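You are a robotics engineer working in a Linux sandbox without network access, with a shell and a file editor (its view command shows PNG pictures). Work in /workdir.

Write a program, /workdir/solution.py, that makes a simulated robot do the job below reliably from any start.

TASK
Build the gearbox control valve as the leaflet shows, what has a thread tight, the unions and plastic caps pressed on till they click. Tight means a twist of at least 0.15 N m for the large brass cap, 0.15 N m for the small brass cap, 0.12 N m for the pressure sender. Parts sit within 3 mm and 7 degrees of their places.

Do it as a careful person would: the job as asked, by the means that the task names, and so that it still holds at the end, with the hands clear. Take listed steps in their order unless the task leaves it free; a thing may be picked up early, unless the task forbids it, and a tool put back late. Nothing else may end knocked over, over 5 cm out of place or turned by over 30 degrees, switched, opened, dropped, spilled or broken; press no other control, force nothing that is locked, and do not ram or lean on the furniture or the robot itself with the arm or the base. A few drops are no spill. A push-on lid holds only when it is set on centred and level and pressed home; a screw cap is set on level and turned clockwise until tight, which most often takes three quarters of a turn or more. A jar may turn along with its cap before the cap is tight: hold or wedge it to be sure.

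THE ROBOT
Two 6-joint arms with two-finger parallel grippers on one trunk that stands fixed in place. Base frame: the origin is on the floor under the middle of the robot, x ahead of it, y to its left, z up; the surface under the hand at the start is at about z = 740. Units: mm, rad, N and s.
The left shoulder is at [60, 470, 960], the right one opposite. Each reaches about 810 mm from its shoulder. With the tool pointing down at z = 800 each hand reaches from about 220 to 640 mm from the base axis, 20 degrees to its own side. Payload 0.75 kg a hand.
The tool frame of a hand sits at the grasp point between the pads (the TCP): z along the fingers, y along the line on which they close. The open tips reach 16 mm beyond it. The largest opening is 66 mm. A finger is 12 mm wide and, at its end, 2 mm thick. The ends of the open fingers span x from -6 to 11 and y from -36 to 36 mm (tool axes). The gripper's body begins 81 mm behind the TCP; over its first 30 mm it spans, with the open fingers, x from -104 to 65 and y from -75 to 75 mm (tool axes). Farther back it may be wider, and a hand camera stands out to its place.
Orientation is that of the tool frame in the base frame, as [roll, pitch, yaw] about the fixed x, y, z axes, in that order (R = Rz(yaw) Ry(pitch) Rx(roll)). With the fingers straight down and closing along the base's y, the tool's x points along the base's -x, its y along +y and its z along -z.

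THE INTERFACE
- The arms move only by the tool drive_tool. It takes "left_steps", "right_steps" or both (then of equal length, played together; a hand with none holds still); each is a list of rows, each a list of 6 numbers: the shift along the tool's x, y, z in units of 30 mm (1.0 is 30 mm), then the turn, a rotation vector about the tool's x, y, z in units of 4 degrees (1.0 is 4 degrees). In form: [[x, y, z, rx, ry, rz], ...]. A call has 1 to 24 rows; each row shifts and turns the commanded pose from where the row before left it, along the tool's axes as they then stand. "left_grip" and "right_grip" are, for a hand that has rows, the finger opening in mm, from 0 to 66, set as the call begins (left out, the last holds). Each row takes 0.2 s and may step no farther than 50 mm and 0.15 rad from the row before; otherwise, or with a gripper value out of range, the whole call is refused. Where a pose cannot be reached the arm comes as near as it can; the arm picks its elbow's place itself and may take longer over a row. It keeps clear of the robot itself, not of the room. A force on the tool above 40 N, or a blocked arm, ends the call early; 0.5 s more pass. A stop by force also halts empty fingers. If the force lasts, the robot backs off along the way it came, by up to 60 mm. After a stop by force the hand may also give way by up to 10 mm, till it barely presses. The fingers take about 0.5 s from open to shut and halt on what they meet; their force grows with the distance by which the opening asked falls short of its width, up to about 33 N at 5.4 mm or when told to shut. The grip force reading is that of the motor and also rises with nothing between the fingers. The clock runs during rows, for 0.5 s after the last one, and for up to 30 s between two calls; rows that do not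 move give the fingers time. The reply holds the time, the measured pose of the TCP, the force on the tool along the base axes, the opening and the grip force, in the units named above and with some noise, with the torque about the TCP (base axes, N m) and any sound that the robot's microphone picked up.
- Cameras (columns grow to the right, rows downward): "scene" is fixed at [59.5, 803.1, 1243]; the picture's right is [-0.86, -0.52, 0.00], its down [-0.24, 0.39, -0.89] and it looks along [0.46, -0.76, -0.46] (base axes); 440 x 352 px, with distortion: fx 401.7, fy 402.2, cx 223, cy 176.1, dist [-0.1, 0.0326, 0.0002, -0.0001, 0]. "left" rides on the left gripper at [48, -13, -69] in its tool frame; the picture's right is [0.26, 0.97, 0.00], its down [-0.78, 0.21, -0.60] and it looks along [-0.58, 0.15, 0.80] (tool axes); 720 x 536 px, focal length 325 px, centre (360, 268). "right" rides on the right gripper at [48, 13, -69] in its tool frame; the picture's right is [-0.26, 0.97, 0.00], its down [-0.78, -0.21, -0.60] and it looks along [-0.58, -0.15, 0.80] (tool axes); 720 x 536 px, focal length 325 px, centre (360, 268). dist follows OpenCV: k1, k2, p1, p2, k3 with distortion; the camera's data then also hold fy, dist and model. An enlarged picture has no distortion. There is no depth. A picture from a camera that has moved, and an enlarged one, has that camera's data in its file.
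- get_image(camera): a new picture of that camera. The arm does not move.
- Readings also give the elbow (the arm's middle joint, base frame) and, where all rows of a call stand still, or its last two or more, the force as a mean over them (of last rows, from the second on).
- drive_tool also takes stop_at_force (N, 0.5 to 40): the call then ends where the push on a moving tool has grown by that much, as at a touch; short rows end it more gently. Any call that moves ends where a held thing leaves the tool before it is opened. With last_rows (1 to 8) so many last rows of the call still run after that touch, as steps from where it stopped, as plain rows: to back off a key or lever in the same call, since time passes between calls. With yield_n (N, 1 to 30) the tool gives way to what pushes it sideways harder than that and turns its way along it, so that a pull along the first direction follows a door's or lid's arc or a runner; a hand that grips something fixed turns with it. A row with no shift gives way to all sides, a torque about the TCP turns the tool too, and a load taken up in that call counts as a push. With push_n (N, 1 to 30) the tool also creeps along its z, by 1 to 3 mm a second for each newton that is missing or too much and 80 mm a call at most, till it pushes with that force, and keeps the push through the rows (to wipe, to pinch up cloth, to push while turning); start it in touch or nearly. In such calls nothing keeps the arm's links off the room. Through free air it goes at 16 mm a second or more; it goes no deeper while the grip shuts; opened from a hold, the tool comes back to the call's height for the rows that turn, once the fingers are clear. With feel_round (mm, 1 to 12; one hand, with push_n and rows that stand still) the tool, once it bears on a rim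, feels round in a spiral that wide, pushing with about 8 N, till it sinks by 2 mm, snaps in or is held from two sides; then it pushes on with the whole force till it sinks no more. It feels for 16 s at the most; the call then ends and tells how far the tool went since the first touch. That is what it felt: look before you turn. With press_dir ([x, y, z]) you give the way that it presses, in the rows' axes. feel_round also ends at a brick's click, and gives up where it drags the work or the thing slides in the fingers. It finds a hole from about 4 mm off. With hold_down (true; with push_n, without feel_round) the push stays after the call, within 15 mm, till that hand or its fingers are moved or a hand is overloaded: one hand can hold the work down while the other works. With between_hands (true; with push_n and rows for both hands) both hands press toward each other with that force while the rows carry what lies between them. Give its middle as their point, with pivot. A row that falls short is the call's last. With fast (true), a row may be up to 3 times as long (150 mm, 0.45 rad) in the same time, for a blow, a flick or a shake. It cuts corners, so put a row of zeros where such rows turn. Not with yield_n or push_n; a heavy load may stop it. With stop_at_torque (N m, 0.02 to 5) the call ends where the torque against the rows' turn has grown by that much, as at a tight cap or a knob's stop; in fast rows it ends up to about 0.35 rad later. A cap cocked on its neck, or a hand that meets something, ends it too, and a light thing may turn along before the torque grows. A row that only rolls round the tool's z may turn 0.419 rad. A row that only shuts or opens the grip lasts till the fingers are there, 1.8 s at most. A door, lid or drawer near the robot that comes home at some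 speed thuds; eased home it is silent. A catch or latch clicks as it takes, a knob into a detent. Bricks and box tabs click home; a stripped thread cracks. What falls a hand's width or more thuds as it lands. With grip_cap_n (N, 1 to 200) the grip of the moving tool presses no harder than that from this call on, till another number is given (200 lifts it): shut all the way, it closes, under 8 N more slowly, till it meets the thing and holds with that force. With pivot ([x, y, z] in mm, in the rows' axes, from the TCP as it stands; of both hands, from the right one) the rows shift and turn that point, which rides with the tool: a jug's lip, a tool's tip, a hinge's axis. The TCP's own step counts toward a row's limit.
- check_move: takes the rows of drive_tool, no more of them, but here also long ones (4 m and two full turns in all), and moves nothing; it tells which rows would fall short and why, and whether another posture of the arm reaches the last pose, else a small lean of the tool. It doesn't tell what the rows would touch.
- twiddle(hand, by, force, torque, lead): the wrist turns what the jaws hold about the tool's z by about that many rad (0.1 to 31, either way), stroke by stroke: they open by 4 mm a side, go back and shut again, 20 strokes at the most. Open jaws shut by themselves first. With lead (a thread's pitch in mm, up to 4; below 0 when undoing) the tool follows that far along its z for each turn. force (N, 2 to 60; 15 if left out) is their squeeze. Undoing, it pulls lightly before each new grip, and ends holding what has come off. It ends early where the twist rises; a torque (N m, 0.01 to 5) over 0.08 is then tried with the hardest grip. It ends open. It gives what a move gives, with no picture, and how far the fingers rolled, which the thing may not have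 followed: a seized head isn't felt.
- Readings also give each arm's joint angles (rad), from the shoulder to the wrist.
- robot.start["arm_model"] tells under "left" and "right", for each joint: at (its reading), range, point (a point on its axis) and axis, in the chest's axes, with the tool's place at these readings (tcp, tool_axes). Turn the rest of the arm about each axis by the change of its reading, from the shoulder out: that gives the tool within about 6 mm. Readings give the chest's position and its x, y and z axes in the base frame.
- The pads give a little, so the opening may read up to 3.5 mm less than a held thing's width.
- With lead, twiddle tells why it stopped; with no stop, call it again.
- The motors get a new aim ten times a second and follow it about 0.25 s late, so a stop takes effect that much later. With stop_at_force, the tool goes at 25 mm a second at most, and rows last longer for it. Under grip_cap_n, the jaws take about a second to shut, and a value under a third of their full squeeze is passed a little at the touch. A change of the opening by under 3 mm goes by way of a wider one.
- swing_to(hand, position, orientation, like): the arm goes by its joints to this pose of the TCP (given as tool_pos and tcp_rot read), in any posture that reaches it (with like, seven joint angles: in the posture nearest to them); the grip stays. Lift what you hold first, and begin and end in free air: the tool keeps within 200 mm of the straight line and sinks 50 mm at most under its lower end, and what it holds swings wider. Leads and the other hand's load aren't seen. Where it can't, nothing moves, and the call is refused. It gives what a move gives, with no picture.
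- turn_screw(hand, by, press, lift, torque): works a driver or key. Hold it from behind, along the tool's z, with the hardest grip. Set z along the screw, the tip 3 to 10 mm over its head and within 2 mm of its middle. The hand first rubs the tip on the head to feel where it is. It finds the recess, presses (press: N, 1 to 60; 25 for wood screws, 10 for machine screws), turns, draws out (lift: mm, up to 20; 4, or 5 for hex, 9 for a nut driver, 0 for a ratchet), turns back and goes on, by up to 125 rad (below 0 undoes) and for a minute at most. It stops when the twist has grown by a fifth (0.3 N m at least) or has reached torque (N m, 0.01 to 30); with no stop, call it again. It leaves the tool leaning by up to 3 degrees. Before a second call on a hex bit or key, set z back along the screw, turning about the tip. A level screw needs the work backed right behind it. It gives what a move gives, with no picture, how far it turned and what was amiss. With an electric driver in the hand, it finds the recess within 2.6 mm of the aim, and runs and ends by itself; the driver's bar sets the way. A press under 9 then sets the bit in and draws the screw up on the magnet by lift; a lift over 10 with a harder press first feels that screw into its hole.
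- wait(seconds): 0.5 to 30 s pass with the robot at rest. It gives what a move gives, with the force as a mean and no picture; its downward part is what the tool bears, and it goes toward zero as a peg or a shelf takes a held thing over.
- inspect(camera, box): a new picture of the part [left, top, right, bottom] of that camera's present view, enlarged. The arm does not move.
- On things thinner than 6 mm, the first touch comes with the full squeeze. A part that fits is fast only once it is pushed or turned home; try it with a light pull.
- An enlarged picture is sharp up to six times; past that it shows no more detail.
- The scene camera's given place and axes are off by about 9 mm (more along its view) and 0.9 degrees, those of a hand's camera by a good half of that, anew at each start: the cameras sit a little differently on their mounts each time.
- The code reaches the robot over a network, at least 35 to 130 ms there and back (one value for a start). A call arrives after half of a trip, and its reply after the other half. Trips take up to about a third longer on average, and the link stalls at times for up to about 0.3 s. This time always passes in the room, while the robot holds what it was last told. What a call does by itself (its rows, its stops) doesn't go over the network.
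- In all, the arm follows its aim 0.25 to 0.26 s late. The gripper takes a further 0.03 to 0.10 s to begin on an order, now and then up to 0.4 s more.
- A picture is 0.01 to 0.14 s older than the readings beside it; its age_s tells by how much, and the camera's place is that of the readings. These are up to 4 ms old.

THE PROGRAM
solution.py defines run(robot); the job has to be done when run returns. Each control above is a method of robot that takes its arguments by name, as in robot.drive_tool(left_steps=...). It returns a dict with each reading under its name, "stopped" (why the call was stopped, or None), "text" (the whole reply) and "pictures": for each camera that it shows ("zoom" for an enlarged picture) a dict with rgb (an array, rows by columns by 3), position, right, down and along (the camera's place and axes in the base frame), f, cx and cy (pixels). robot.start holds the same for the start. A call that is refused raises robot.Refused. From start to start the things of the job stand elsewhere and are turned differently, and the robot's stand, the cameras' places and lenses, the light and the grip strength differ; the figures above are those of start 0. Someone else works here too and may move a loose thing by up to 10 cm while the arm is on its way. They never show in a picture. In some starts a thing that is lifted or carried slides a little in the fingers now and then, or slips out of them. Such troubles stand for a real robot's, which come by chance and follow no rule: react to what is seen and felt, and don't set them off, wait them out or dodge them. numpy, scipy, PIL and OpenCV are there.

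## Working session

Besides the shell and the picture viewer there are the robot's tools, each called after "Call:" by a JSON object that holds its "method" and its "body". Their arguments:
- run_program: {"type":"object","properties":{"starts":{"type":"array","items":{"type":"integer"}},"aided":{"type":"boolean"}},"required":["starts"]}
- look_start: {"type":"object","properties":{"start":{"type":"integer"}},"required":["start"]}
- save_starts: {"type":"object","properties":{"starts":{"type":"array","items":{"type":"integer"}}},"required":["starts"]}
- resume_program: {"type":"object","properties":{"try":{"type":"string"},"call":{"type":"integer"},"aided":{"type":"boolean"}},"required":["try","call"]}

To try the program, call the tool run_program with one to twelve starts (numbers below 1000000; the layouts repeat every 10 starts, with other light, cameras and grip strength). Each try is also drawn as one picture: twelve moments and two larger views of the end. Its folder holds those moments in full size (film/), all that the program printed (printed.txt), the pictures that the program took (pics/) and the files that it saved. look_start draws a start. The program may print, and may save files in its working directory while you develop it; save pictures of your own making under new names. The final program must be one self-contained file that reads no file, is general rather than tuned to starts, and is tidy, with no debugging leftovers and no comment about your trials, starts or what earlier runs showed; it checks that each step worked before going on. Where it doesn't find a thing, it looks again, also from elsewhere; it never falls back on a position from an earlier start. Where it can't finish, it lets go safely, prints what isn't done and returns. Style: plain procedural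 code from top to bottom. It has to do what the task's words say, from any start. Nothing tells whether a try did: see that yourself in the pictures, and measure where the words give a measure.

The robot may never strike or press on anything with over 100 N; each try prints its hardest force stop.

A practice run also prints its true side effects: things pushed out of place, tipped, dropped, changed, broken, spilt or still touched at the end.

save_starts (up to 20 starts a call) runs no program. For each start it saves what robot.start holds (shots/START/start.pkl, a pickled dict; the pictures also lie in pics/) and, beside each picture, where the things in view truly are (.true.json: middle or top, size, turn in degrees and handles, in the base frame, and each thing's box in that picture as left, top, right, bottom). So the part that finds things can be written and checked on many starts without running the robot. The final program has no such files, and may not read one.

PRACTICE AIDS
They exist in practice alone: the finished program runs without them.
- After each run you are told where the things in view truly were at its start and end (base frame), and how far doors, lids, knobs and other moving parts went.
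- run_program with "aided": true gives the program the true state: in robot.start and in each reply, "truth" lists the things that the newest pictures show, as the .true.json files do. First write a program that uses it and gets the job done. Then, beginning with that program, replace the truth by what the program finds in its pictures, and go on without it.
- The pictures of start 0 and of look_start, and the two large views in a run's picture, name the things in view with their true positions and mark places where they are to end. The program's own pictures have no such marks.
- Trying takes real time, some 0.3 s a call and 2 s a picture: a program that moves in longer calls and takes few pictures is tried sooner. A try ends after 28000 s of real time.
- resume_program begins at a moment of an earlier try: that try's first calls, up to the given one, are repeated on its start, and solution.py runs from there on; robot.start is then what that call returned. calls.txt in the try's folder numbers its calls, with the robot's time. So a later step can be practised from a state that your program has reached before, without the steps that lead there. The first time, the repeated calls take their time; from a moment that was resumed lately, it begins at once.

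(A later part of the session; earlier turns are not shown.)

```bash
cd /workdir && cat src/30_survey.py src/40_parts.py src/50_handle.py dev/devlib.py
```

```text
# ---------------------------------------------------------------- survey and calibration

CLEAR_Z = 875.0
PARK = {"left": (np.array([330.0, 300.0, 900.0]), leaning(-25, 0)), "right": (np.array([330.0, -300.0, 900.0]), leaning(25, 0))}
SEARCH_POSES = {  # TCP, yaw, lean
    ("left", "block"): [((400, 170, 980), -15, 27), ((420, 120, 940), -25, 25), ((380, 200, 930), -25, 20), ((440, 160, 960), -5, 25)],
    ("left", "left board"): [((380, 330, 1000), -5, 22), ((420, 380, 960), -10, 10), ((400, 300, 940), 15, 15)],
    ("right", "right board"): [((380, -200, 1000), 10, 22), ((420, -240, 960), 25, 15), ((400, -160, 940), 5, 20)],
    ("right", "block"): [((380, -60, 960), 40, 30), ((410, -40, 920), 35, 32), ((360, -20, 930), 30, 30)]}
CALIBRATION_VIEWS = {  # fixture, yaw off the arm's bearing, lean, distance of the camera
    "left": [("block", 35, 30, 190), ("block", -20, 15, 190), ("block", 10, 35, 150), ("block", 30, 10, 160), ("block", -10, 30, 170),
             ("left board", -25, 25, 210), ("left board", 25, 5, 220), ("left board", 0, 35, 200)],
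    "right": [("block", -25, 35, 210), ("block", 10, 35, 230), ("right board", -30, 30, 210), ("right board", 25, 10, 210),
              ("right board", -10, 5, 230), ("right board", 15, 35, 190)]}


def viewing_pose(hand, target, yaw, lean, distance):
    """A pose within reach that shows the target above the fingertips."""
    ray = np.array([-0.33, 0.09 if hand == "left" else -0.09, 0.94])
    choices = []
    for other_lean in range(0, 42, 2):
        for farther in range(0, 200, 20):
            R = leaning(bearing(hand, target) + yaw, other_lean)
            p = target - R @ (ARM[hand]["mount"][0] + ray * (distance + farther))
            p[2] = max(p[2], CLEAR_Z)
            choices.append((1000 * max(awkwardness(hand, p, R), 0) + abs(other_lean - lean) + farther / 2, (p, R)))
    return min(choices, key=lambda choice: choice[0])[1]


def find_fingers(robot, hand):
    for shift in ((0, 0, -50), (-30, 30, -30), (0, -60, -40)):
        views = []
        for opening in (30, 66):
            travel(robot, hand, (PARK[hand][0] + shift, PARK[hand][1]), grip=opening, rest=4)
            views.append(make_view(hand, robot.get_image(camera=hand)["pictures"][hand]))
        pose, share, _, information = fit_fingers(views)
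        if share > 0.8:
            ARM[hand]["fingers"] = pose, weight_of(information, [0.1, 0.05, 0.1, 0.004, 0.002, 0.002])
            ARM[hand]["table colour"] = np.median(views[0]["rgb"][10:120].reshape(-1, 3), 0)
            return
    raise Trouble(f"the {hand} camera does not show its fingers")


def find_fixture(robot, hand, name):
    for p, yaw, lean in SEARCH_POSES[hand, name]:
        travel(robot, hand, (np.array(p, float), leaning(yaw, lean)), rest=2)
        if sight_fixture(look(robot, hand), name, loose=True):
            calibrate()
            return
    raise Trouble(f"the {hand} camera does not find the {name}")


def survey(robot):
    for hand in ("right", "left"):
        find_fingers(robot, hand)
    calibrate()
    for hand in HANDS:
        find_fixture(robot, hand, hand + " board")
        find_fixture(robot, hand, "block")
        found = 0
        for name, yaw, lean, distance in CALIBRATION_VIEWS[hand]:
            travel(robot, hand, viewing_pose(hand, FIXTURES[name][:3], yaw, lean, distance), CLEAR_Z, rest=2)
            view = look(robot, hand)
            if sight_fixture(view, name) or sight_fixture(view, name, loose=True):
                found += 1
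                calibrate()
        if found < 3:
            raise Trouble(f"the {hand} arm could not be calibrated")
        travel(robot, hand, PARK[hand])


# ---------------------------------------------------------------- the parts
# A part's frame has its origin in the middle of its foot and z along its axis. A profile lists (radius, height)
# from the foot up and on to the bore, if the top is open; a hexagon is (width across flats, from, to).

PARTS = {
    "piston": {"grip": (17, 20), "slot": ("left board", 66, 66, 0),
               "profile": [(9.1, 0), (10, 1), (10, 5), (10, 16.5), (10, 21), (9, 22)]},
    "ball": {"grip": (8.5, 14), "slot": ("left board", 66, -66, 7), "profile": [(7, 0), (7, 14)]},
    "yellow spring": {"grip": (27, 19), "slot": ("left board", 0, 0, -14), "profile": [(9.5, 0), (9.5, 34), (7.6, 34)]},
    "green spring": {"grip": (27, 14), "slot": ("left board", 66, 0, -14), "profile": [(6.8, 0), (6.8, 34), (5.4, 34)]},
    "large brass cap": {"grip": (14, 32), "slot": ("right board", -66, 66, 0), "hexagon": (32, 0, 20), "profile": [(15, 20), (15, 24), (14.2, 25)]},
    "small brass cap": {"grip": (14, 25), "slot": ("right board", 0, 66, 0), "hexagon": (25, 0, 20), "profile": [(11.5, 20), (11.5, 24), (10.8, 25)]},
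    "pressure sender": {"grip": (26, 20), "slot": ("right board", 66, 66, -8), "hexagon": (22, 8, 16),
                        "profile": [(7, 0), (7, 8), (10, 16), (10, 31), (9.2, 32)]},
    "strainer": {"grip": (23, 17), "slot": ("left board", 0, -66, 0),
                 "profile": [(8.5, 0), (8.5, 3), (8.1, 3), (8.1, 25.5), (8.5, 25.5), (8.5, 29), (5, 29)]},
    "inlet union": {"grip": (27.5, 14), "slot": ("right board", -66, 0, -10),
                    "profile": [(8.5, 0), (8.5, 10), (12.5, 10), (12.5, 18), (7, 18.5), (7, 32.5), (5, 34)]},
    "outlet union": {"grip": (27.5, 10), "slot": ("right board", 0, 0, -10),
                     "profile": [(6, 0), (6, 10), (10, 10), (10, 18), (5, 18.5), (5, 32.5), (3, 34)]},
    "yellow dust cap": {"grip": (15.5, 22), "slot": ("right board", -66, -66, 0), "profile": [(9.5, 0), (9.5, 14), (11, 14), (11, 17)]},
    "blue dust cap": {"grip": (15.5, 18), "slot": ("right board", 0, -66, 0), "profile": [(7.5, 0), (7.5, 14), (9, 14), (9, 17)]},
    "spool": {"grip": (50, 14), "slot": ("left board", -66, 66, -14),
              "profile": [(11, 0), (11, 31), (15, 31), (15, 36), (7, 36.8), (7, 61)]},
    "lever": {"grip": (10, 28), "slot": ("left board", -66, 0, 0), "profile": [(14, 0), (14, 12), (7.3, 12)]},
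    "black cap": {"grip": (11, 22), "slot": ("left board", 0, 66, 0), "profile": [(11, 0), (11, 15), (10, 17)]}}


def inside_part(part, points):
    """Whether points lie well within the part, its bore taken as filled."""
    radii, heights = np.array(part["profile"], float).T
    radius, z = np.hypot(points[..., 0], points[..., 1]), points[..., 2]
    limit = np.interp(z, heights + 1e-3 * np.arange(len(heights)), radii)
    inside = (z > heights[0] + 0.1) & (z < heights[-1] - 0.1) & (radius < limit - 0.2)
    if "hexagon" in part:
        flats, low, high = part["hexagon"]
        angle = np.arctan2(points[..., 1], points[..., 0]) % (np.pi / 3) - np.pi / 6
        inside |= (z > low + 0.1) & (z < high - 0.1) & (radius * np.cos(angle) < flats / 2 - 0.8)
    return inside


def part_edges(name, eye, above=-1.0):
    """The part's rims and outlines that an eye can see, leaving out what lies lower on it than above."""
    part = PARTS[name]
    if name == "ball":
        sight = eye - 7 * UP
        distance = np.linalg.norm(sight)
        points, tangents, polarity = circle(UP * 49 / distance, 7 * np.sqrt(1 - 49 / distance**2), 48)
        turn = rot_z(np.arctan2(sight[1], sight[0])) @ rot_y(np.arccos(sight[2] / distance))
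        return points @ turn.T + 7 * UP, tangents @ turn.T, polarity
    edges = [circle(z * UP, radius, int(4 * radius) + 8) for radius, z in part["profile"]]
    azimuth, distance = np.arctan2(eye[1], eye[0]), max(np.hypot(eye[0], eye[1]), 1e-6)
    for (radius, low), (upper_radius, high) in zip(part["profile"], part["profile"][1:]):
        if radius == upper_radius and high - low > 2 and distance > radius:
            for side in (-1, 1):
                out = rot_z(azimuth + side * np.arccos(radius / distance))[:, 0] * radius
                edges.append(segment(out + low * UP, out + high * UP, int(high - low)))
    if "hexagon" in part:
        flats, low, high = part["hexagon"]
        corners = [rot_z(k * np.pi / 3)[:, 0] * flats / np.sqrt(3) for k in range(7)]
        for corner, following in zip(corners, corners[1:]):
            edges += [segment(corner + z * UP, following + z * UP, 10) for z in (low, high - 0.5)]
            edges.append(segment(corner * 0.99 + (low + 1) * UP, corner * 0.99 + (high - 1) * UP, int(high - low)))
    if name == "lever":
        edges += [segment((x, -14, LEVER_ARM[2]), (x, -LEVER_ARM[1], LEVER_ARM[2]), 30) for x in (-LEVER_ARM[0], LEVER_ARM[0])]
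    edges = joined(edges)
    edges = some(edges, edges[0][:, 2] >= above)
    sight = eye - edges[0]
    sight /= np.linalg.norm(sight, axis=1)[:, None]
    rays = edges[0][:, None] + sight[:, None] * np.r_[0.8:8:0.8, 8:60:2.0][:, None]
    return some(edges, ~inside_part(part, rays).any(1))


LEVER_ARM = (8.0, 68.0, 6.0)  # half its width, its length from the hub's axis, the height of its top


def slot_pose(name):
    board, *place = PARTS[name]["slot"]
    return compose(fixture_pose(board), (np.array(place, float), np.eye(3)))


# ---------------------------------------------------------------- handling

PAD = np.array([2.5, 0.0, 11.0])


def raised(pose, height):
    return pose[0] + height * UP, pose[1]


def inverted(pose):
    return relative(pose, (np.zeros(3), np.eye(3)))


def grip_pose(name, foot, yaw, lean):
    R = leaning(yaw, lean)
    return foot + PARTS[name]["grip"][0] * UP - R @ PAD, R


def port_pose(port):
    return compose(fixture_pose("block"), (np.array(PORTS[port][:3], float), np.eye(3)))


def hold_still(robot, hand, rows, **options):
    return drive(robot, hand, [[0.0] * 6] * rows, **options)


# ---- development only
import copy, pickle, time as _time, os
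np.set_printoptions(precision=2, suppress=True, linewidth=200)
_LOG = open("dev.txt", "w")
def say(*a):
    print(*a, file=_LOG, flush=True)
KNOWN = ('time', 'tool_pos', 'tcp_rot', 'wrist_force', 'mean force', 'wrist_torque', '_width', 'grasp_force', 'joint angles', '_elbow', 'chest', 'allow a turn')
class Log:
    def __init__(s, robot):
        s.r = robot; s.log = [('start', {}, s.strip(robot.start))]; s.start = robot.start; s.Refused = robot.Refused; s.last = robot.start; s.truth = {}; s.n = 0
        s.tr(robot.start)
    def tr(s, r):
        for t in r.get('truth', []): s.truth[t['name']] = t
    def strip(s, r):
        d = dict(r); d['pictures'] = {k: {a: b for a, b in v.items() if a != 'rgb'} for k, v in r.get('pictures', {}).items()}; return d
    def __getattr__(s, n):
        def f(**k):
            r = getattr(s.r, n)(**k); s.n += 1
            d = s.strip(r); d['_arm'] = {h: {a: copy.deepcopy(ARM[h][a]) for a in ('errors', 'command', 'heading', 'q')} for h in ARM}
            s.log.append((n, k, d)); s.tr(r)
            if 'left_tool_pos' in r:
                s.last = r
                x = [l for l in r['text'].split('\n') if l.strip() and not any(k in l for k in KNOWN)]
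                if x: say('   call', s.n, n, x)
            return r
        return f
    def save(s): pickle.dump(s.log, open('log.pkl', 'wb'))
STATE = ('ARM', 'FIXTURES', 'SIGHTINGS', 'FILLED', 'PLACES', 'DONE')
def checkpoint(robot, name):
    say('CHECKPOINT', name, 'call', robot.n, 'time', robot.last['time'])
    pickle.dump({k: globals()[k] for k in STATE if k in globals()}, open(f'ck_{name}.pkl', 'wb'))
def restore(path):
    for k, v in pickle.load(open(path, 'rb')).items():
        g = globals()[k]; g.clear(); (g.extend if isinstance(g, list) else g.update)(v)
def run(robot):
    robot = Log(robot)
    try: main(robot)
    finally: robot.save()
TN = {'piston': 'bronze piston', 'ball': 'steel ball', 'strainer': 'oil strainer', 'inlet union': 'brass inlet union', 'outlet union': 'steel outlet union', 'spool': 'selector spool', 'lever': 'red selector lever', 'black cap': 'black lever cap'}
def truth(robot, name):
    t = robot.truth.get(TN.get(name, name))
    if not t: return None
    b = robot.truth['valve block']; c = rot_z(np.radians(b['yaw'])).T @ (np.array(t['centre']) - b['centre'])
    return f"truth {name} c {t['centre']} inblock {c[:2].round(1)} z {t['foot_top_z']} yaw {t['yaw']} tilt {t['tilt']}"
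def dd(a, b):
    d = difference(a, b); return np.r_[d[:3], np.degrees(d[3:])]
def state(robot, hand, tag='', ref=None):
    r = robot.last; p, R = true_pose(hand)
    say(tag, 't', r['time'], 'p', p if ref is None else p - ref[0], '' if ref is None else np.degrees(rot_vector(R @ ref[1].T)), 'F', r.get(hand + '_mean force', r[hand + '_wrist_force']), 'T', r[hand + '_wrist_torque'], 'w', r[hand + '_width'], r[hand + '_grasp_force'], r['stopped'] or '')
def snap(view, pose, edges, fname, k=2):
    from PIL import Image
    im = cv2.resize((255 * (view['rgb'] / 255)**.7).astype('u1'), None, fx=k, fy=k, interpolation=cv2.INTER_CUBIC)
    for u in outline(view, pose, edges)[1]: cv2.circle(im, tuple(((u + .5) * k * 16 - 8).astype(int).tolist()), 14, (255, 0, 255), -1, cv2.LINE_AA, 4)
    Image.fromarray(im[::-1, ::-1]).save(fname)
```

```bash
cd /workdir && cat dev/e7.py dev/e8.py dev/off.py dev/data.py dev/prof2.py dev/an7.py mont.py; ls runs; ls runs/011_start8 runs/011_start8/pics | head -60
```

```text
def least_lean(h, foot, name):
    return next(l for l in range(10, 50) if max(awkwardness(h, *raised(grip_pose(name, foot, bearing(h, foot), l), z)) for z in (0, 25)) <= 0)
def pick(robot, h, name, lean, pose=None, yaw=None):
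    pose = slot_pose(name) if pose is None else pose
    if yaw is None: yaw = next(bearing(h, pose[0]) + y for y in (0, -15, -30, -45, -60) if max(awkwardness(h, *raised(grip_pose(name, pose[0], bearing(h, pose[0]) + y, lean), z)) for z in (0, 60)) <= 0)
    g = grip_pose(name, pose[0], yaw, lean); w = PARTS[name]['grip'][1]
    travel(robot, h, raised(g, 30), CLEAR_Z, grip=w + 16, rest=2); state(robot, h, 'hover', raised(g, 30))
    v = look(robot, h); ab = 758 - pose[0][2] - .5 if pose[0][2] > 742 else -1
    f = fit_edges([(v, camera_pose(v), lambda e: part_edges(name, e, ab))], pose, [3, 3, .7, .01, .01, .05], (10, 6, 3, 2))
    say(name, 'seen', dd(pose, f[0]), f[1:3]); pose = f[0]
    g = grip_pose(name, pose[0], yaw, lean)
    move(robot, h, raised(g, 6)); state(robot, h, 'near', raised(g, 6)); move(robot, h, g); state(robot, h, 'down', g)
    settle(robot, h, g, PAD); state(robot, h, 'settled', g)
    hold_still(robot, h, 4, grip=0); state(robot, h, 'shut', g)
    held = relative(true_pose(h), pose); say('held', held[0])
    move(robot, h, raised(true_pose(h), 45), rest=2); state(robot, h, 'lifted')
    return inhand(robot, h, name, held, 'a')
def inhand(robot, h, name, held, tag):
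    v = look(robot, h); cam = camera_mount(h)
    f = fit_edges([(v, cam, lambda e: part_edges(name, e))], held, [2, 2, 2, .05, .05, .05], (10, 6, 3, 2))
    say(name, 'in hand', dd(held, f[0]), f[1:3], 'grip y', (f[0][0] + f[0][1][:, 2] * PARTS[name]['grip'][0]), truth(robot, name))
    snap(v, relative(cam, f[0]), part_edges(name, relative(f[0], cam)[0]), f'hand_{name.replace(" ", "_")}_{tag}.png')
    robot.view = v
    return f[0]
def aim(h, held, mouth, yaw):
    R0 = leaning(yaw, 20); axis = held[1][:, 2]; lean = np.degrees(np.arctan2(-axis[0], -axis[2])); R = leaning(yaw, lean)
    a = R @ axis; R = rot(np.cross(a, UP)) @ R
    return mouth - R @ held[0], R
def over(robot, h, name, held, mouth, yaw=None):
    yaw = bearing(h, mouth) if yaw is None else yaw
    t = aim(h, held, mouth, yaw)
    travel(robot, h, raised(t, 22), CLEAR_Z + 10, rest=2); state(robot, h, 'over', raised(t, 22))
    held = inhand(robot, h, name, held, 'b'); v = robot.view
    f = fit_edges([(v, camera_pose(v), block_edges)], fixture_pose('block'), [2, 2, 2, .01, .01, .01], (6, 3, 2))
    local = relative(fixture_pose('block'), (mouth, np.eye(3))); say('block seen', compose(f[0], local)[0] - mouth, f[1:3])
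    t = aim(h, held, mouth, yaw)
    move(robot, h, raised(t, 9)); move(robot, h, raised(t, 4)); settle(robot, h, raised(t, 4), held[0]); state(robot, h, 'ready', t)
    return t, held
def main(robot):
    begin_arms(robot.start); survey(robot); checkpoint(robot, 'survey')
    for n in FIXTURES: say(n, FIXTURES[n])
    h = 'left'
    for name, port in (('piston', 'large'), ('ball', 'small'), ('yellow spring', 'large'), ('green spring', 'small')):
        mouth = port_pose(port)[0]; lean = least_lean(h, mouth, name); say('=====', name, 'lean', lean)
        held = pick(robot, h, name, lean)
        t, held = over(robot, h, name, held, mouth)
        checkpoint(robot, name.replace(' ', '_'))
        down = ARM[h]['command'][1].T @ -UP
        hold_still(robot, h, 2, push_n=4, feel_round=3, press_dir=down.tolist()); state(robot, h, 'felt', t)
        hold_still(robot, h, 3); state(robot, h, 'rest', t)
        look(robot, h); say(truth(robot, name))
        hold_still(robot, h, 3, grip=PARTS[name]['grip'][1] + 8); state(robot, h, 'open', t)
        move(robot, h, raised(t, 25)); state(robot, h, 'up', raised(t, 25))
        look(robot, h); say(truth(robot, name))
    travel(robot, h, PARK[h], CLEAR_Z); checkpoint(robot, 'springs')
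def main(robot):
    restore('/workdir/runs/011_start0/ck_piston.pkl'); note_readings(robot.start)
    h = 'left'; name = 'piston'; mouth = port_pose('large')[0]
    v = look(robot, h); cam = camera_mount(h)
    held = fit_edges([(v, cam, lambda e: part_edges(name, e))], relative(true_pose(h), (mouth + [0, 0, 3.7], np.eye(3))), [2, 2, 2, .03, .03, .05], (6, 3, 2))[0]
    pt = held[0]; B = rot_z(np.radians(bearing(h, mouth))); R0 = true_pose(h)[1]
    def st(tag):
        r = robot.last
        say(tag, B.T @ (place_of(h, pt) - mouth), 'rot', np.degrees(B.T @ rot_vector(true_pose(h)[1] @ R0.T)), 'lag', ((ARM[h]['q'] - inverse(h, *ARM[h]['command'])) * 1000).round(0), 'F', B.T @ r[h + '_wrist_force'])
    def to(off, z, gain=.6, rows=1):
        e = mouth + B @ np.r_[off, z] - place_of(h, pt); e[:2] *= gain
        nudge(robot, h, pt, e, rows); st('  to %.0f' % z)
    st('start'); say('stiffness')
    to([0, 8], 3.5, 1, 3); to([0, 8], 2)
    for k in range(12): nudge(robot, h, pt, [0, 0, -2.]); st('push')
    for k in range(6): nudge(robot, h, pt, [0, 0, 1.4]); st('ease')
    for off in ([0, 0], [1.5, 0], [0, 1.5], [-1.5, 0], [0, -2.5], [2.5, 0]):
        say('offset', off)
        move(robot, h, (mouth + [0, 0, 14] - R0 @ pt, R0), step=5); st('  up')
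        move(robot, h, (mouth + [0, 0, 8] - R0 @ pt, R0)); st('  down')
        for z in (5, 3, 1.5): to(off, z)
        for k in range(3): to(off, max(-6, (place_of(h, pt) - mouth)[2] - 3.5), .4, 3)
    look(robot, h); say(truth(robot, name))
# offline harness: exec the sources
import glob,sys,pickle,numpy as np
from PIL import Image
exec(''.join(open(f).read() for f in sorted(glob.glob('/workdir/src/[1-8]*.py'))))
from data import load
np.set_printoptions(precision=2,suppress=True,linewidth=170)
def view_of(p,mask=True):
    note_readings(p['r']);v=make_view(p['hand'],p)
    if mask:v['hidden']=finger_mask(v)
    return v
def overlay(v,pose,edges,k=2,mask=False,crop=None,gamma=1):
    im=cv2.resize((255*(v['rgb']/255)**gamma).astype('u1'),None,fx=k,fy=k,interpolation=cv2.INTER_CUBIC)
    if mask:
        cs=cv2.findContours(cv2.resize(v['hidden'].astype('u1'),None,fx=k,fy=k),cv2.RETR_LIST,cv2.CHAIN_APPROX_NONE)[0];cv2.drawContours(im,cs,-1,(0,255,255),1)
    px=outline(v,pose,edges)[1]
    for u in px:cv2.circle(im,tuple(((u+.5)*k*16-8).astype(int).tolist()),16,(255,0,255),-1,cv2.LINE_AA,4)
    if crop:
        c=((px.min(0)+px.max(0))/2*k if len(px) else np.array([360,268])*k).astype(int)
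        im=cv2.copyMakeBorder(im,crop,crop,crop,crop,cv2.BORDER_CONSTANT)[c[1]+crop//2:c[1]+crop//2+crop,c[0]+crop//2:c[0]+crop//2+crop].copy()
    return im
def grid(ims,cols,f='/workdir/m.png',sc=1):
    ims=list(ims)+[0*ims[0]]*(-len(ims)%cols)
    im=np.vstack([np.hstack(ims[i:i+cols]) for i in range(0,len(ims),cols)])
    Image.fromarray(cv2.resize(im,None,fx=sc,fy=sc,interpolation=cv2.INTER_AREA)).save(f)
import sys,pickle,glob,json,os,numpy as np,cv2
sys.path.insert(0,'/workdir/dev')
from kin import *
from PIL import Image
np.set_printoptions(precision=2,suppress=True,linewidth=170)
def load(run):
    L=pickle.load(open(f'/workdir/runs/{run}/log.pkl','rb'))
    fs=[f for f in sorted(glob.glob(f'/workdir/runs/{run}/pics/*.png')) if '/000_' not in f]
    out=[];last=L[0][2];i=0
    for n,k,r in L[1:]:
        if 'left_tool_pos' in r:last=r
        for c,p in r['pictures'].items():
            p=dict(p);p['file']=fs[i];p['rgb']=np.array(Image.open(fs[i]).convert('RGB'));i+=1
            p['hand']=k.get('camera');p['r']=last;p['kind']=c;out.append(p)
    T={t['name']:t for t in L[0][2].get('truth',[])}
    return out,T,L
def camR(p): 
    M=np.array([p['right'],p['down'],p['along']]).T;u,s,v=np.linalg.svd(M);return u@v
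from off import *
Z,A,F=pickle.load(open('zoom.pkl','rb'));ARM.update(A);FIXTURES.update(F)
key=lambda n:[k for k in Z if n.split()[0] in k.split() and n.split()[-1] in k.split() and (n!='lever' or 'red' in k)][0]
ims=[]
for n in PARTS:
    v,cam,vz,camz,_=Z[key(n)];pose=slot_pose(n);ab=-PARTS[n]['slot'][3]-.5
    m=lambda eye:part_edges(n,eye,ab)
    fit=fit_edges([(v,cam,m)],pose,[3,3,.5,.01,.01,.05],(10,6,3,2))
    print(n,difference(pose,fit[0])[:3],np.degrees(difference(pose,fit[0])[3:]),round(fit[1],2),fit[2])
    ims.append(overlay(vz,relative(camz,fit[0]),m(relative(fit[0],camz)[0]),1,crop=440,gamma=.6)[::-1,::-1])
grid(ims,4)
from off import *
for run in('009_start0','010_start0'):
    L=pickle.load(open(f'/workdir/runs/{run}/log.pkl','rb'))
    C=[];Q=[]
    for n,k,r in L[4:-12]:
        C.append(r['_arm']['left']['command']);Q.append(np.array(r['left_joint angles'])[[0,1,3,4,5,6]]*JOINT_SIGN['left'])
        Q[-1]=refined_joints('left',Q[-1],(np.array(r['left_tool_pos']),Rotation.from_euler('xyz',r['left_tcp_rot']).as_matrix()),2500)
    C=np.array(C);Q=np.array(Q);lag=(Q-C)*1000
    P=np.array([forward('left',c)[0] for c in C]);E=np.unwrap(np.array([Rotation.from_matrix(forward('left',c)[1]).as_euler('xyz') for c in C]),axis=0)*1000
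    for nm,X,ds in(('euler',E,np.arange(3,25,.02)),('pos',P,np.arange(.4,3,.005)),('joint',C*1000,np.arange(1.2,20,.01))):
        for a in range(X.shape[1]):
            if np.ptp(X[:,a])<1e-3:continue
            best=[]
            for j in(3,4,5):
                y=lag[:,j]-lag[:,j].mean()
                s=[abs((y*np.exp(2j*np.pi*X[:,a]/d)).mean())*2**.5/y.std() for d in ds];best.append((round(max(s),2),round(ds[np.argmax(s)],2)))
            print(run,nm,a,round(np.ptp(X[:,a]),1),[(float(a),float(b)) for a,b in best])
    for j in(3,5):print(np.sort(Q[:,j]*1000).round(1)[::3])
import sys,glob
from PIL import Image,ImageDraw
# mont.py cols scale files...
cols=int(sys.argv[1]);sc=float(sys.argv[2]);fs=sys.argv[3:]
w,h=int(720*sc),int(536*sc)
W=Image.new('RGB',(w*cols,h*((len(fs)+cols-1)//cols)))
for i,f in enumerate(fs):
    im=Image.open(f).convert('RGB');k=min(w/im.width,h/im.height)
    im=im.resize((int(im.width*k),int(im.height*k)),Image.LANCZOS);ImageDraw.Draw(im).text((4,4),f.split('/')[-1],fill=(255,255,0))
    W.paste(im,((i%cols)*w,(i//cols)*h))
W.save('/workdir/m.png')
002_start0
003_start0
004_start0
005_start0
006_start0
006_start4
006_start6
007_start0
007_start4
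007_start6
008_start0
008_start2
008_start7
009_start0
010_start0
011_start0
011_start8
012_start0
runs/011_start8:
calls.txt
ck_ball.pkl
ck_green_spring.pkl
ck_piston.pkl
ck_springs.pkl
ck_survey.pkl
ck_yellow_spring.pkl
dev.txt
film
film.png
hand_ball_a.png
hand_ball_b.png
hand_green_spring_a.png
hand_green_spring_b.png
hand_piston_a.png
hand_piston_b.png
hand_yellow_spring_a.png
hand_yellow_spring_b.png
log.pkl
pics
printed.txt
solution.py

runs/011_start8/pics:
000_left.json
000_left.png
000_right.json
000_right.png
000_scene.json
000_scene.png
002_right.json
002_right.png
005_right.json
005_right.png
007_left.json
007_left.png
010_left.json
010_left.png
012_left.json
012_left.png
015_left.json
015_left.png
018_left.json
018_left.png
021_left.json
021_left.png
023_left.json
023_left.png
026_left.json
026_left.png
028_left.json
028_left.png
031_left.json
031_left.png
034_left.json
034_left.png
037_left.json
037_left.png
041_right.json
```

View /workdir/start0/pics/000_scene.png

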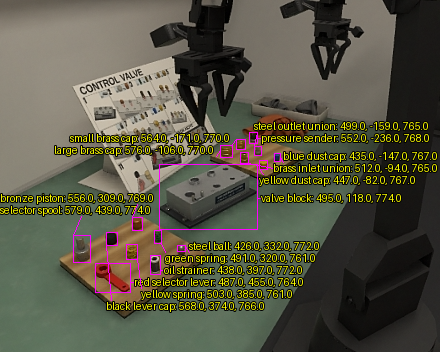

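```bash
cd /workdir && ls runs/002_start0/pics runs/003_start0/pics runs/004_start0/pics runs/005_start0/pics | head -120; cat runs/011_start8/dev.txt | cut -c1-220 | head -80
```

```text
runs/002_start0/pics:
000_left.json
000_left.png
000_right.json
000_right.png
000_scene.json
000_scene.png
001_zoom.json
001_zoom.png
002_zoom.json
002_zoom.png
003_zoom.json
003_zoom.png
004_zoom.json
004_zoom.png

runs/003_start0/pics:
000_left.json
000_left.png
000_right.json
000_right.png
000_scene.json
000_scene.png
002_right.json
002_right.png
003_zoom.json
003_zoom.png
004_zoom.json
004_zoom.png
005_zoom.json
005_zoom.png
006_zoom.json
006_zoom.png
007_zoom.json
007_zoom.png
008_zoom.json
008_zoom.png
009_zoom.json
009_zoom.png
010_zoom.json
010_zoom.png
011_zoom.json
011_zoom.png
012_zoom.json
012_zoom.png
013_zoom.json
013_zoom.png
014_zoom.json
014_zoom.png

runs/004_start0/pics:
000_left.json
000_left.png
000_right.json
000_right.png
000_scene.json
000_scene.png
005_left.json
005_left.png
008_left.json
008_left.png
009_zoom.json
009_zoom.png
010_zoom.json
010_zoom.png
011_zoom.json
011_zoom.png
012_zoom.json
012_zoom.png
055_left.json
055_left.png
058_left.json
058_left.png
068_scene.json
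068_scene.png

runs/005_start0/pics:
000_left.json
000_left.png
000_right.json
000_right.png
000_scene.json
000_scene.png
012_scene.json
012_scene.png
CHECKPOINT survey call 46 time 120.1
left board [507.79 372.3  757.82  -1.6 ]
block [582.25  85.   795.7   -1.76]
right board [ 523.67 -162.13  757.97   -1.58]
===== piston lean 21
hover t 123.5 p [ 1.05 -0.78  2.62] [-0.15 -0.04  0.  ] F [1.92, -0.93, 2.25] T [0.08, 0.11, 0.0] w 35.9 0.1 
piston seen [ 0.84  1.1  -0.21  0.07  0.28  0.01] (0.7951219512195122, 163)
near t 124.9 p [ 0.59 -1.5   1.47] [-0.15 -0.03  0.26] F [1.7, -0.4, 2.7] T [0.01, 0.19, 0.02] w 35.9 0.1 
down t 125.9 p [-0.02  1.3   0.65] [-0.21 -0.1  -0.14] F [2.5, -1.5, 1.4] T [0.07, 0.14, 0.01] w 35.9 0.1 
settled t 127.9 p [ 0.33  0.28 -0.67] [0.14 0.15 0.26] F [-0.3, 0.2, -2.6] T [0.09, 0.09, -0.01] w 35.9 0.1 
shut t 129.5 p [1.09 0.12 0.35] [0.09 0.05 0.25] F [-2.1, 0.46, -0.68] T [-0.1, -0.07, 0.04] w 18.4 32.9 
held [ 9.61 -0.48 26.85]
lifted t 131.1 p [571.13 303.42 828.63]  F [-1.2, 0.4, -4.68] T [-0.01, -0.13, 0.02] w 18.4 32.8 
piston in hand [-0.51  1.71  1.65  5.25 -0.5   0.  ] (0.8076923076923077, 105) grip y [3.   0.12 9.49] truth piston c [571.0, 307.0, 812.0] inblock [-211.9  -52.4] z [801.0, 824.0] yaw -92.0 tilt 0
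over t 136.7 p [-1.62  1.9   1.74] [ 0.24 -0.97 -0.4 ] F [-0.99, 0.77, 0.58] T [0.08, 0.09, 0.02] w 18.4 32.7 
piston in hand [ 0.01  0.04 -0.05  0.14  0.12 -0.  ] (0.7829457364341085, 101) grip y [3.   0.08 9.54] truth piston c [608.0, 111.0, 838.0] inblock [-26.6  21.3] z [826.0, 850.0] yaw -108.0 tilt 5
block seen [-1.27  0.54 -0.58] (0.9246231155778895, 184)
ready t 145.1 p [-3.07  2.72  3.34] [0.02 0.06 0.19] F [11.1, -7.1, -2.0] T [0.11, 0.13, 0.02] w 18.4 32.7 
CHECKPOINT piston call 64 time 145.1
   call 65 drive_tool ['the left tool went since the first touch: [-0.6, 0.6, 0.2]']
felt t 164.2 p [ 0.21  1.29 -8.07] [-2.13 -2.32  0.69] F [1.17, -0.81, 5.44] T [0.06, 0.13, -0.05] w 18.4 32.9 
rest t 165.3 p [ 0.09  1.4  -8.02] [-2.12 -2.31  0.7 ] F [14.61, -10.38, 5.84] T [0.05, 0.06, -0.04] w 18.4 32.8 
truth piston c [609.0, 111.0, 806.0] inblock [-26.7  22.3] z [795.0, 817.0] yaw -107.0 tilt 2
open t 166.9 p [-2.07  1.6  -8.34] [-1.83 -1.8   0.58] F [2.32, -1.77, 1.6] T [-0.12, -0.07, -0.01] w 28.3 0.0 
up t 168.1 p [-11.7    4.85 -23.01] [ 1.54  2.15 -0.05] F [-8.9, 4.8, 0.8] T [-0.04, -0.18, -0.04] w 28.3 0.0 
truth piston c [609.0, 110.0, 770.0] inblock [-25.8  22.5] z [759.0, 781.0] yaw -106.0 tilt 0
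===== ball lean 28
hover t 174.8 p [-2.15  1.02 -3.89] [0.4  0.84 0.17] F [0.68, -0.3, 2.12] T [0.08, -0.14, 0.01] w 30.3 0.1 
ball seen [ 1.36  0.15 -0.56 -0.    0.01 -0.  ] (0.9583333333333334, 46)
near t 176.2 p [-1.65 -1.6   0.77] [ 0.08  0.21 -0.58] F [2.0, -0.1, 1.5] T [-0.05, 0.11, -0.09] w 30.3 0.0 
down t 177.2 p [-1.75  1.22 -0.77] [ 0.08  0.46 -0.19] F [-0.3, -0.4, 2.7] T [-0.04, 0.11, -0.11] w 30.3 0.0 
settled t 182.2 p [-0.06  0.5  -0.28] [0.1  0.04 0.02] F [-3.7, 1.0, 2.7] T [0.08, -0.09, 0.03] w 30.3 0.1 
shut t 183.8 p [ 0.21  0.57 -0.27] [ 0.1   0.03 -0.03] F [-3.95, 2.29, 2.62] T [0.06, -0.04, 0.07] w 13.3 32.8 
held [ 6.04 -0.52 18.44]
lifted t 185.4 p [439.04 309.19 827.61]  F [-1.36, -0.46, -4.42] T [0.01, -0.12, 0.09] w 12.1 32.7 
ball in hand [ 0.2   1.34 -0.01 -0.34  0.05  0.  ] (0.9565217391304348, 22) grip y [ 1.15  0.43 11.42] truth ball c [440.0, 310.0, 816.0] inblock [-189.8 -181.6] z [809.0, 823.0] yaw -92.0 tilt 1
over t 191.8 p [2.38 0.46 2.25] [ 0.36 -0.42  0.28] F [2.97, -2.33, 2.43] T [0.06, 0.13, 0.01] w 12.1 33.2 
ball in hand [ 0.21  0.24 -0.31 -0.06  0.05 -0.  ] (1.0, 23) grip y [ 1.02  0.48 11.84] truth ball c [600.0, 58.0, 834.0] inblock [27.  23.6] z [827.0, 841.0] yaw -76.0 tilt 1
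block seen [-0.25 -0.42  0.4 ] (0.9642857142857143, 135)
ready t 199.4 p [-0.5  -0.41  2.9 ] [0.1  0.12 0.04] F [13.9, -9.8, -2.7] T [0.11, 0.14, -0.03] w 12.1 32.7 
CHECKPOINT ball call 91 time 199.4
   call 92 drive_tool ['the left tool went since the first touch: [-6.0, 0.9, -1.8]', 'stopped in row 2 (left hand): it sank and bears again, or is held from two sides; the commanded pose is now the measured one']
felt t 215.1 p [-1.79 -2.26 -1.94] [-1.76 -3.13  1.11] F [3.54, -0.84, 5.39] T [-0.11, -0.1, -0.01] w 12.0 33.3 stopped in row 2 (left hand): it sank and bears again, or is held from two sides; the commanded pose is now 
rest t 216.3 p [-1.88 -2.22 -1.75] [-1.72 -3.09  1.11] F [-6.08, 5.17, -0.05] T [-0.07, -0.07, -0.02] w 12.1 32.7 
truth ball c [596.0, 55.0, 809.0] inblock [30.7 20.2] z [801.0, 817.0] yaw -75.0 tilt 4
open t 217.8 p [-2.97 -3.64 -0.15] [-1.7  -2.85  1.11] F [-5.4, 4.37, 0.2] T [0.07, 0.15, 0.03] w 22.3 0.0 
up t 219.0 p [ -1.35   2.99 -16.12] [1.1  1.16 0.03] F [-13.0, 10.6, 0.1] T [-0.07, -0.09, -0.02] w 22.3 0.1 
truth ball c [600.0, 57.0, 774.0] inblock [28.  23.8] z [764.0, 784.0] yaw -49.0 tilt 47
===== yellow spring lean 22
hover t 224.1 p [-0.04 -1.18 -2.66] [-0.28  0.44  0.34] F [1.62, -1.02, 2.47] T [0.05, 0.15, 0.01] w 35.1 0.0 
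yellow spring seen [ 1.51 -0.86 -0.05 -0.03  0.01 -0.  ] (0.3790322580645161, 47)
near t 225.5 p [-0.6  -0.52 -1.35] [ 0.15  0.2  -0.55] F [2.0, 0.2, 2.3] T [-0.01, 0.2, 0.01] w 35.1 0.1 
down t 226.5 p [-0.38 -0.4  -0.23] [-0.02 -0.01 -0.14] F [2.7, -0.7, 1.3] T [-0.01, 0.14, -0.06] w 35.1 0.1 
settled t 226.5 p [-0.38 -0.4  -0.23] [-0.02 -0.01 -0.14] F [2.7, -0.7, 1.3] T [-0.01, 0.14, -0.06] w 35.1 0.1 
shut t 228.1 p [-0.61 -0.08 -0.53] [-0.01  0.1   0.2 ] F [0.21, -0.63, 4.09] T [0.0, -0.02, 0.04] w 17.9 33.4 
held [11.9   0.37 35.75]
lifted t 229.8 p [503.15 374.11 823.96]  F [-1.55, 0.38, -4.42] T [-0.05, -0.18, 0.03] w 17.9 33.2 
yellow spring in hand [ 0.17  0.5  -0.71 -0.65 -0.21  0.05] (0.6434782608695652, 74) grip y [ 1.37  0.63 11.65] truth yellow spring c [504.0, 377.0, 804.0] inblock [-267.8 -131.5] z [786.0, 821.0] yaw -93.0 tilt 2
over t 235.7 p [ 1.39 -0.19  2.31] [ 0.09 -0.05  0.08] F [2.85, -1.58, 2.24] T [0.06, 0.16, -0.01] w 17.9 33.2 
yellow spring in hand [ 0.01 -0.08  0.25  1.39  0.02 -0.  ] (0.7304347826086957, 84) grip y [ 1.87  0.3  11.17] truth yellow spring c [608.0, 111.0, 845.0] inblock [-26.6  21.3] z [828.0, 862.0] yaw -99.0 tilt 2
block seen [ 0.2  -0.28  0.17] (0.9404761904761905, 158)
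ready t 244.3 p [-1.66 -1.03  4.25] [ 0.11  0.22 -0.33] F [-12.3, 9.6, -1.2] T [-0.1, -0.08, -0.02] w 17.9 33.4 
CHECKPOINT yellow_spring call 113 time 244.3
   call 114 drive_tool ['the left tool went since the first touch: [0.3, 0.5, -17.7]', 'stopped in row 2 (left hand): it sank and bears again, or is held from two sides; the commanded pose is now the measured one']
felt t 249.8 p [  1.86  -1.48 -19.3 ] [-0.15 -0.41  0.69] F [-1.57, 2.24, 4.21] T [0.18, 0.27, -0.05] w 17.9 32.8 stopped in row 2 (left hand): it sank and bears again, or is held from two sides; the commanded pose is no
rest t 251.0 p [  1.95  -1.52 -19.24] [-0.17 -0.45  0.69] F [7.53, -5.55, 4.73] T [0.17, 0.27, 0.0] w 17.9 33.0 
truth yellow spring c [609.0, 110.0, 801.0] inblock [-25.8  22.5] z [784.0, 818.0] yaw -99.0 tilt 0
open t 252.7 p [  1.39  -1.38 -19.22] [-0.1  -0.25  0.68] F [1.4, -1.33, 2.14] T [-0.03, -0.14, -0.01] w 27.1 0.0 
up t 254.1 p [0.93 1.77 5.14] [ 0.06 -0.37  0.2 ] F [-1.4, 1.2, -4.4] T [-0.1, -0.13, 0.0] w 27.1 0.0 
truth yellow spring c [608.0, 110.0, 798.0] inblock [-25.6  21.5] z [781.0, 815.0] yaw -100.0 tilt 0
===== green spring lean 28
hover t 258.9 p [ 2.46 -0.37  2.93] [-0.64 -0.41 -0.07] F [2.29, -0.7, 2.49] T [-0.01, 0.12, -0.07] w 30.0 0.0 
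green spring seen [ 0.91  0.3   0.33 -0.12 -0.04  0.  ] (0.28846153846153844, 30)
near t 260.2 p [ 0.4  -0.75  1.2 ] [-0.45 -0.32 -0.36] F [1.3, 0.3, 2.6] T [-0.01, 0.14, -0.07] w 30.0 0.1 
down t 261.2 p [-0.2   0.28  0.84] [-0.33 -0.13  0.14] F [2.3, 0.4, 2.1] T [-0.01, 0.1, -0.09] w 30.0 0.1 
settled t 261.2 p [-0.2   0.28  0.84] [-0.33 -0.13  0.14] F [2.3, 0.4, 2.1] T [-0.01, 0.1, -0.09] w 30.0 0.1 
shut t 262.8 p [-0.96 -1.46  0.21] [-0.06 -0.14  0.06] F [0.27, -0.41, 6.92] T [-0.08, 0.2, -0.06] w 12.0 32.8 
held [15.8   1.63 34.75]
lifted t 264.4 p [500.4  306.29 823.3 ]  F [-1.12, 0.6, -4.39] T [0.01, -0.14, 0.04] w 12.0 32.9 
green spring in hand [ 1.1  -0.69 -2.04 -3.2   2.12  0.02] (0.7894736842105263, 75) grip y [ 2.18  0.92 13.8 ] truth green spring c [500.0, 309.0, 802.0] inblock [-200.3 -122.5] z [785.0, 819.0] yaw -93.0 tilt 1
```

```bash
cd /workdir && python3 mont.py 3 0.9 runs/003_start0/pics/00[3-9]_zoom.png runs/003_start0/pics/01[0-4]_zoom.png && python3 -c "
from PIL import Image; print(Image.open('m.png').size)"
```

```text
(1944, 1928)
```

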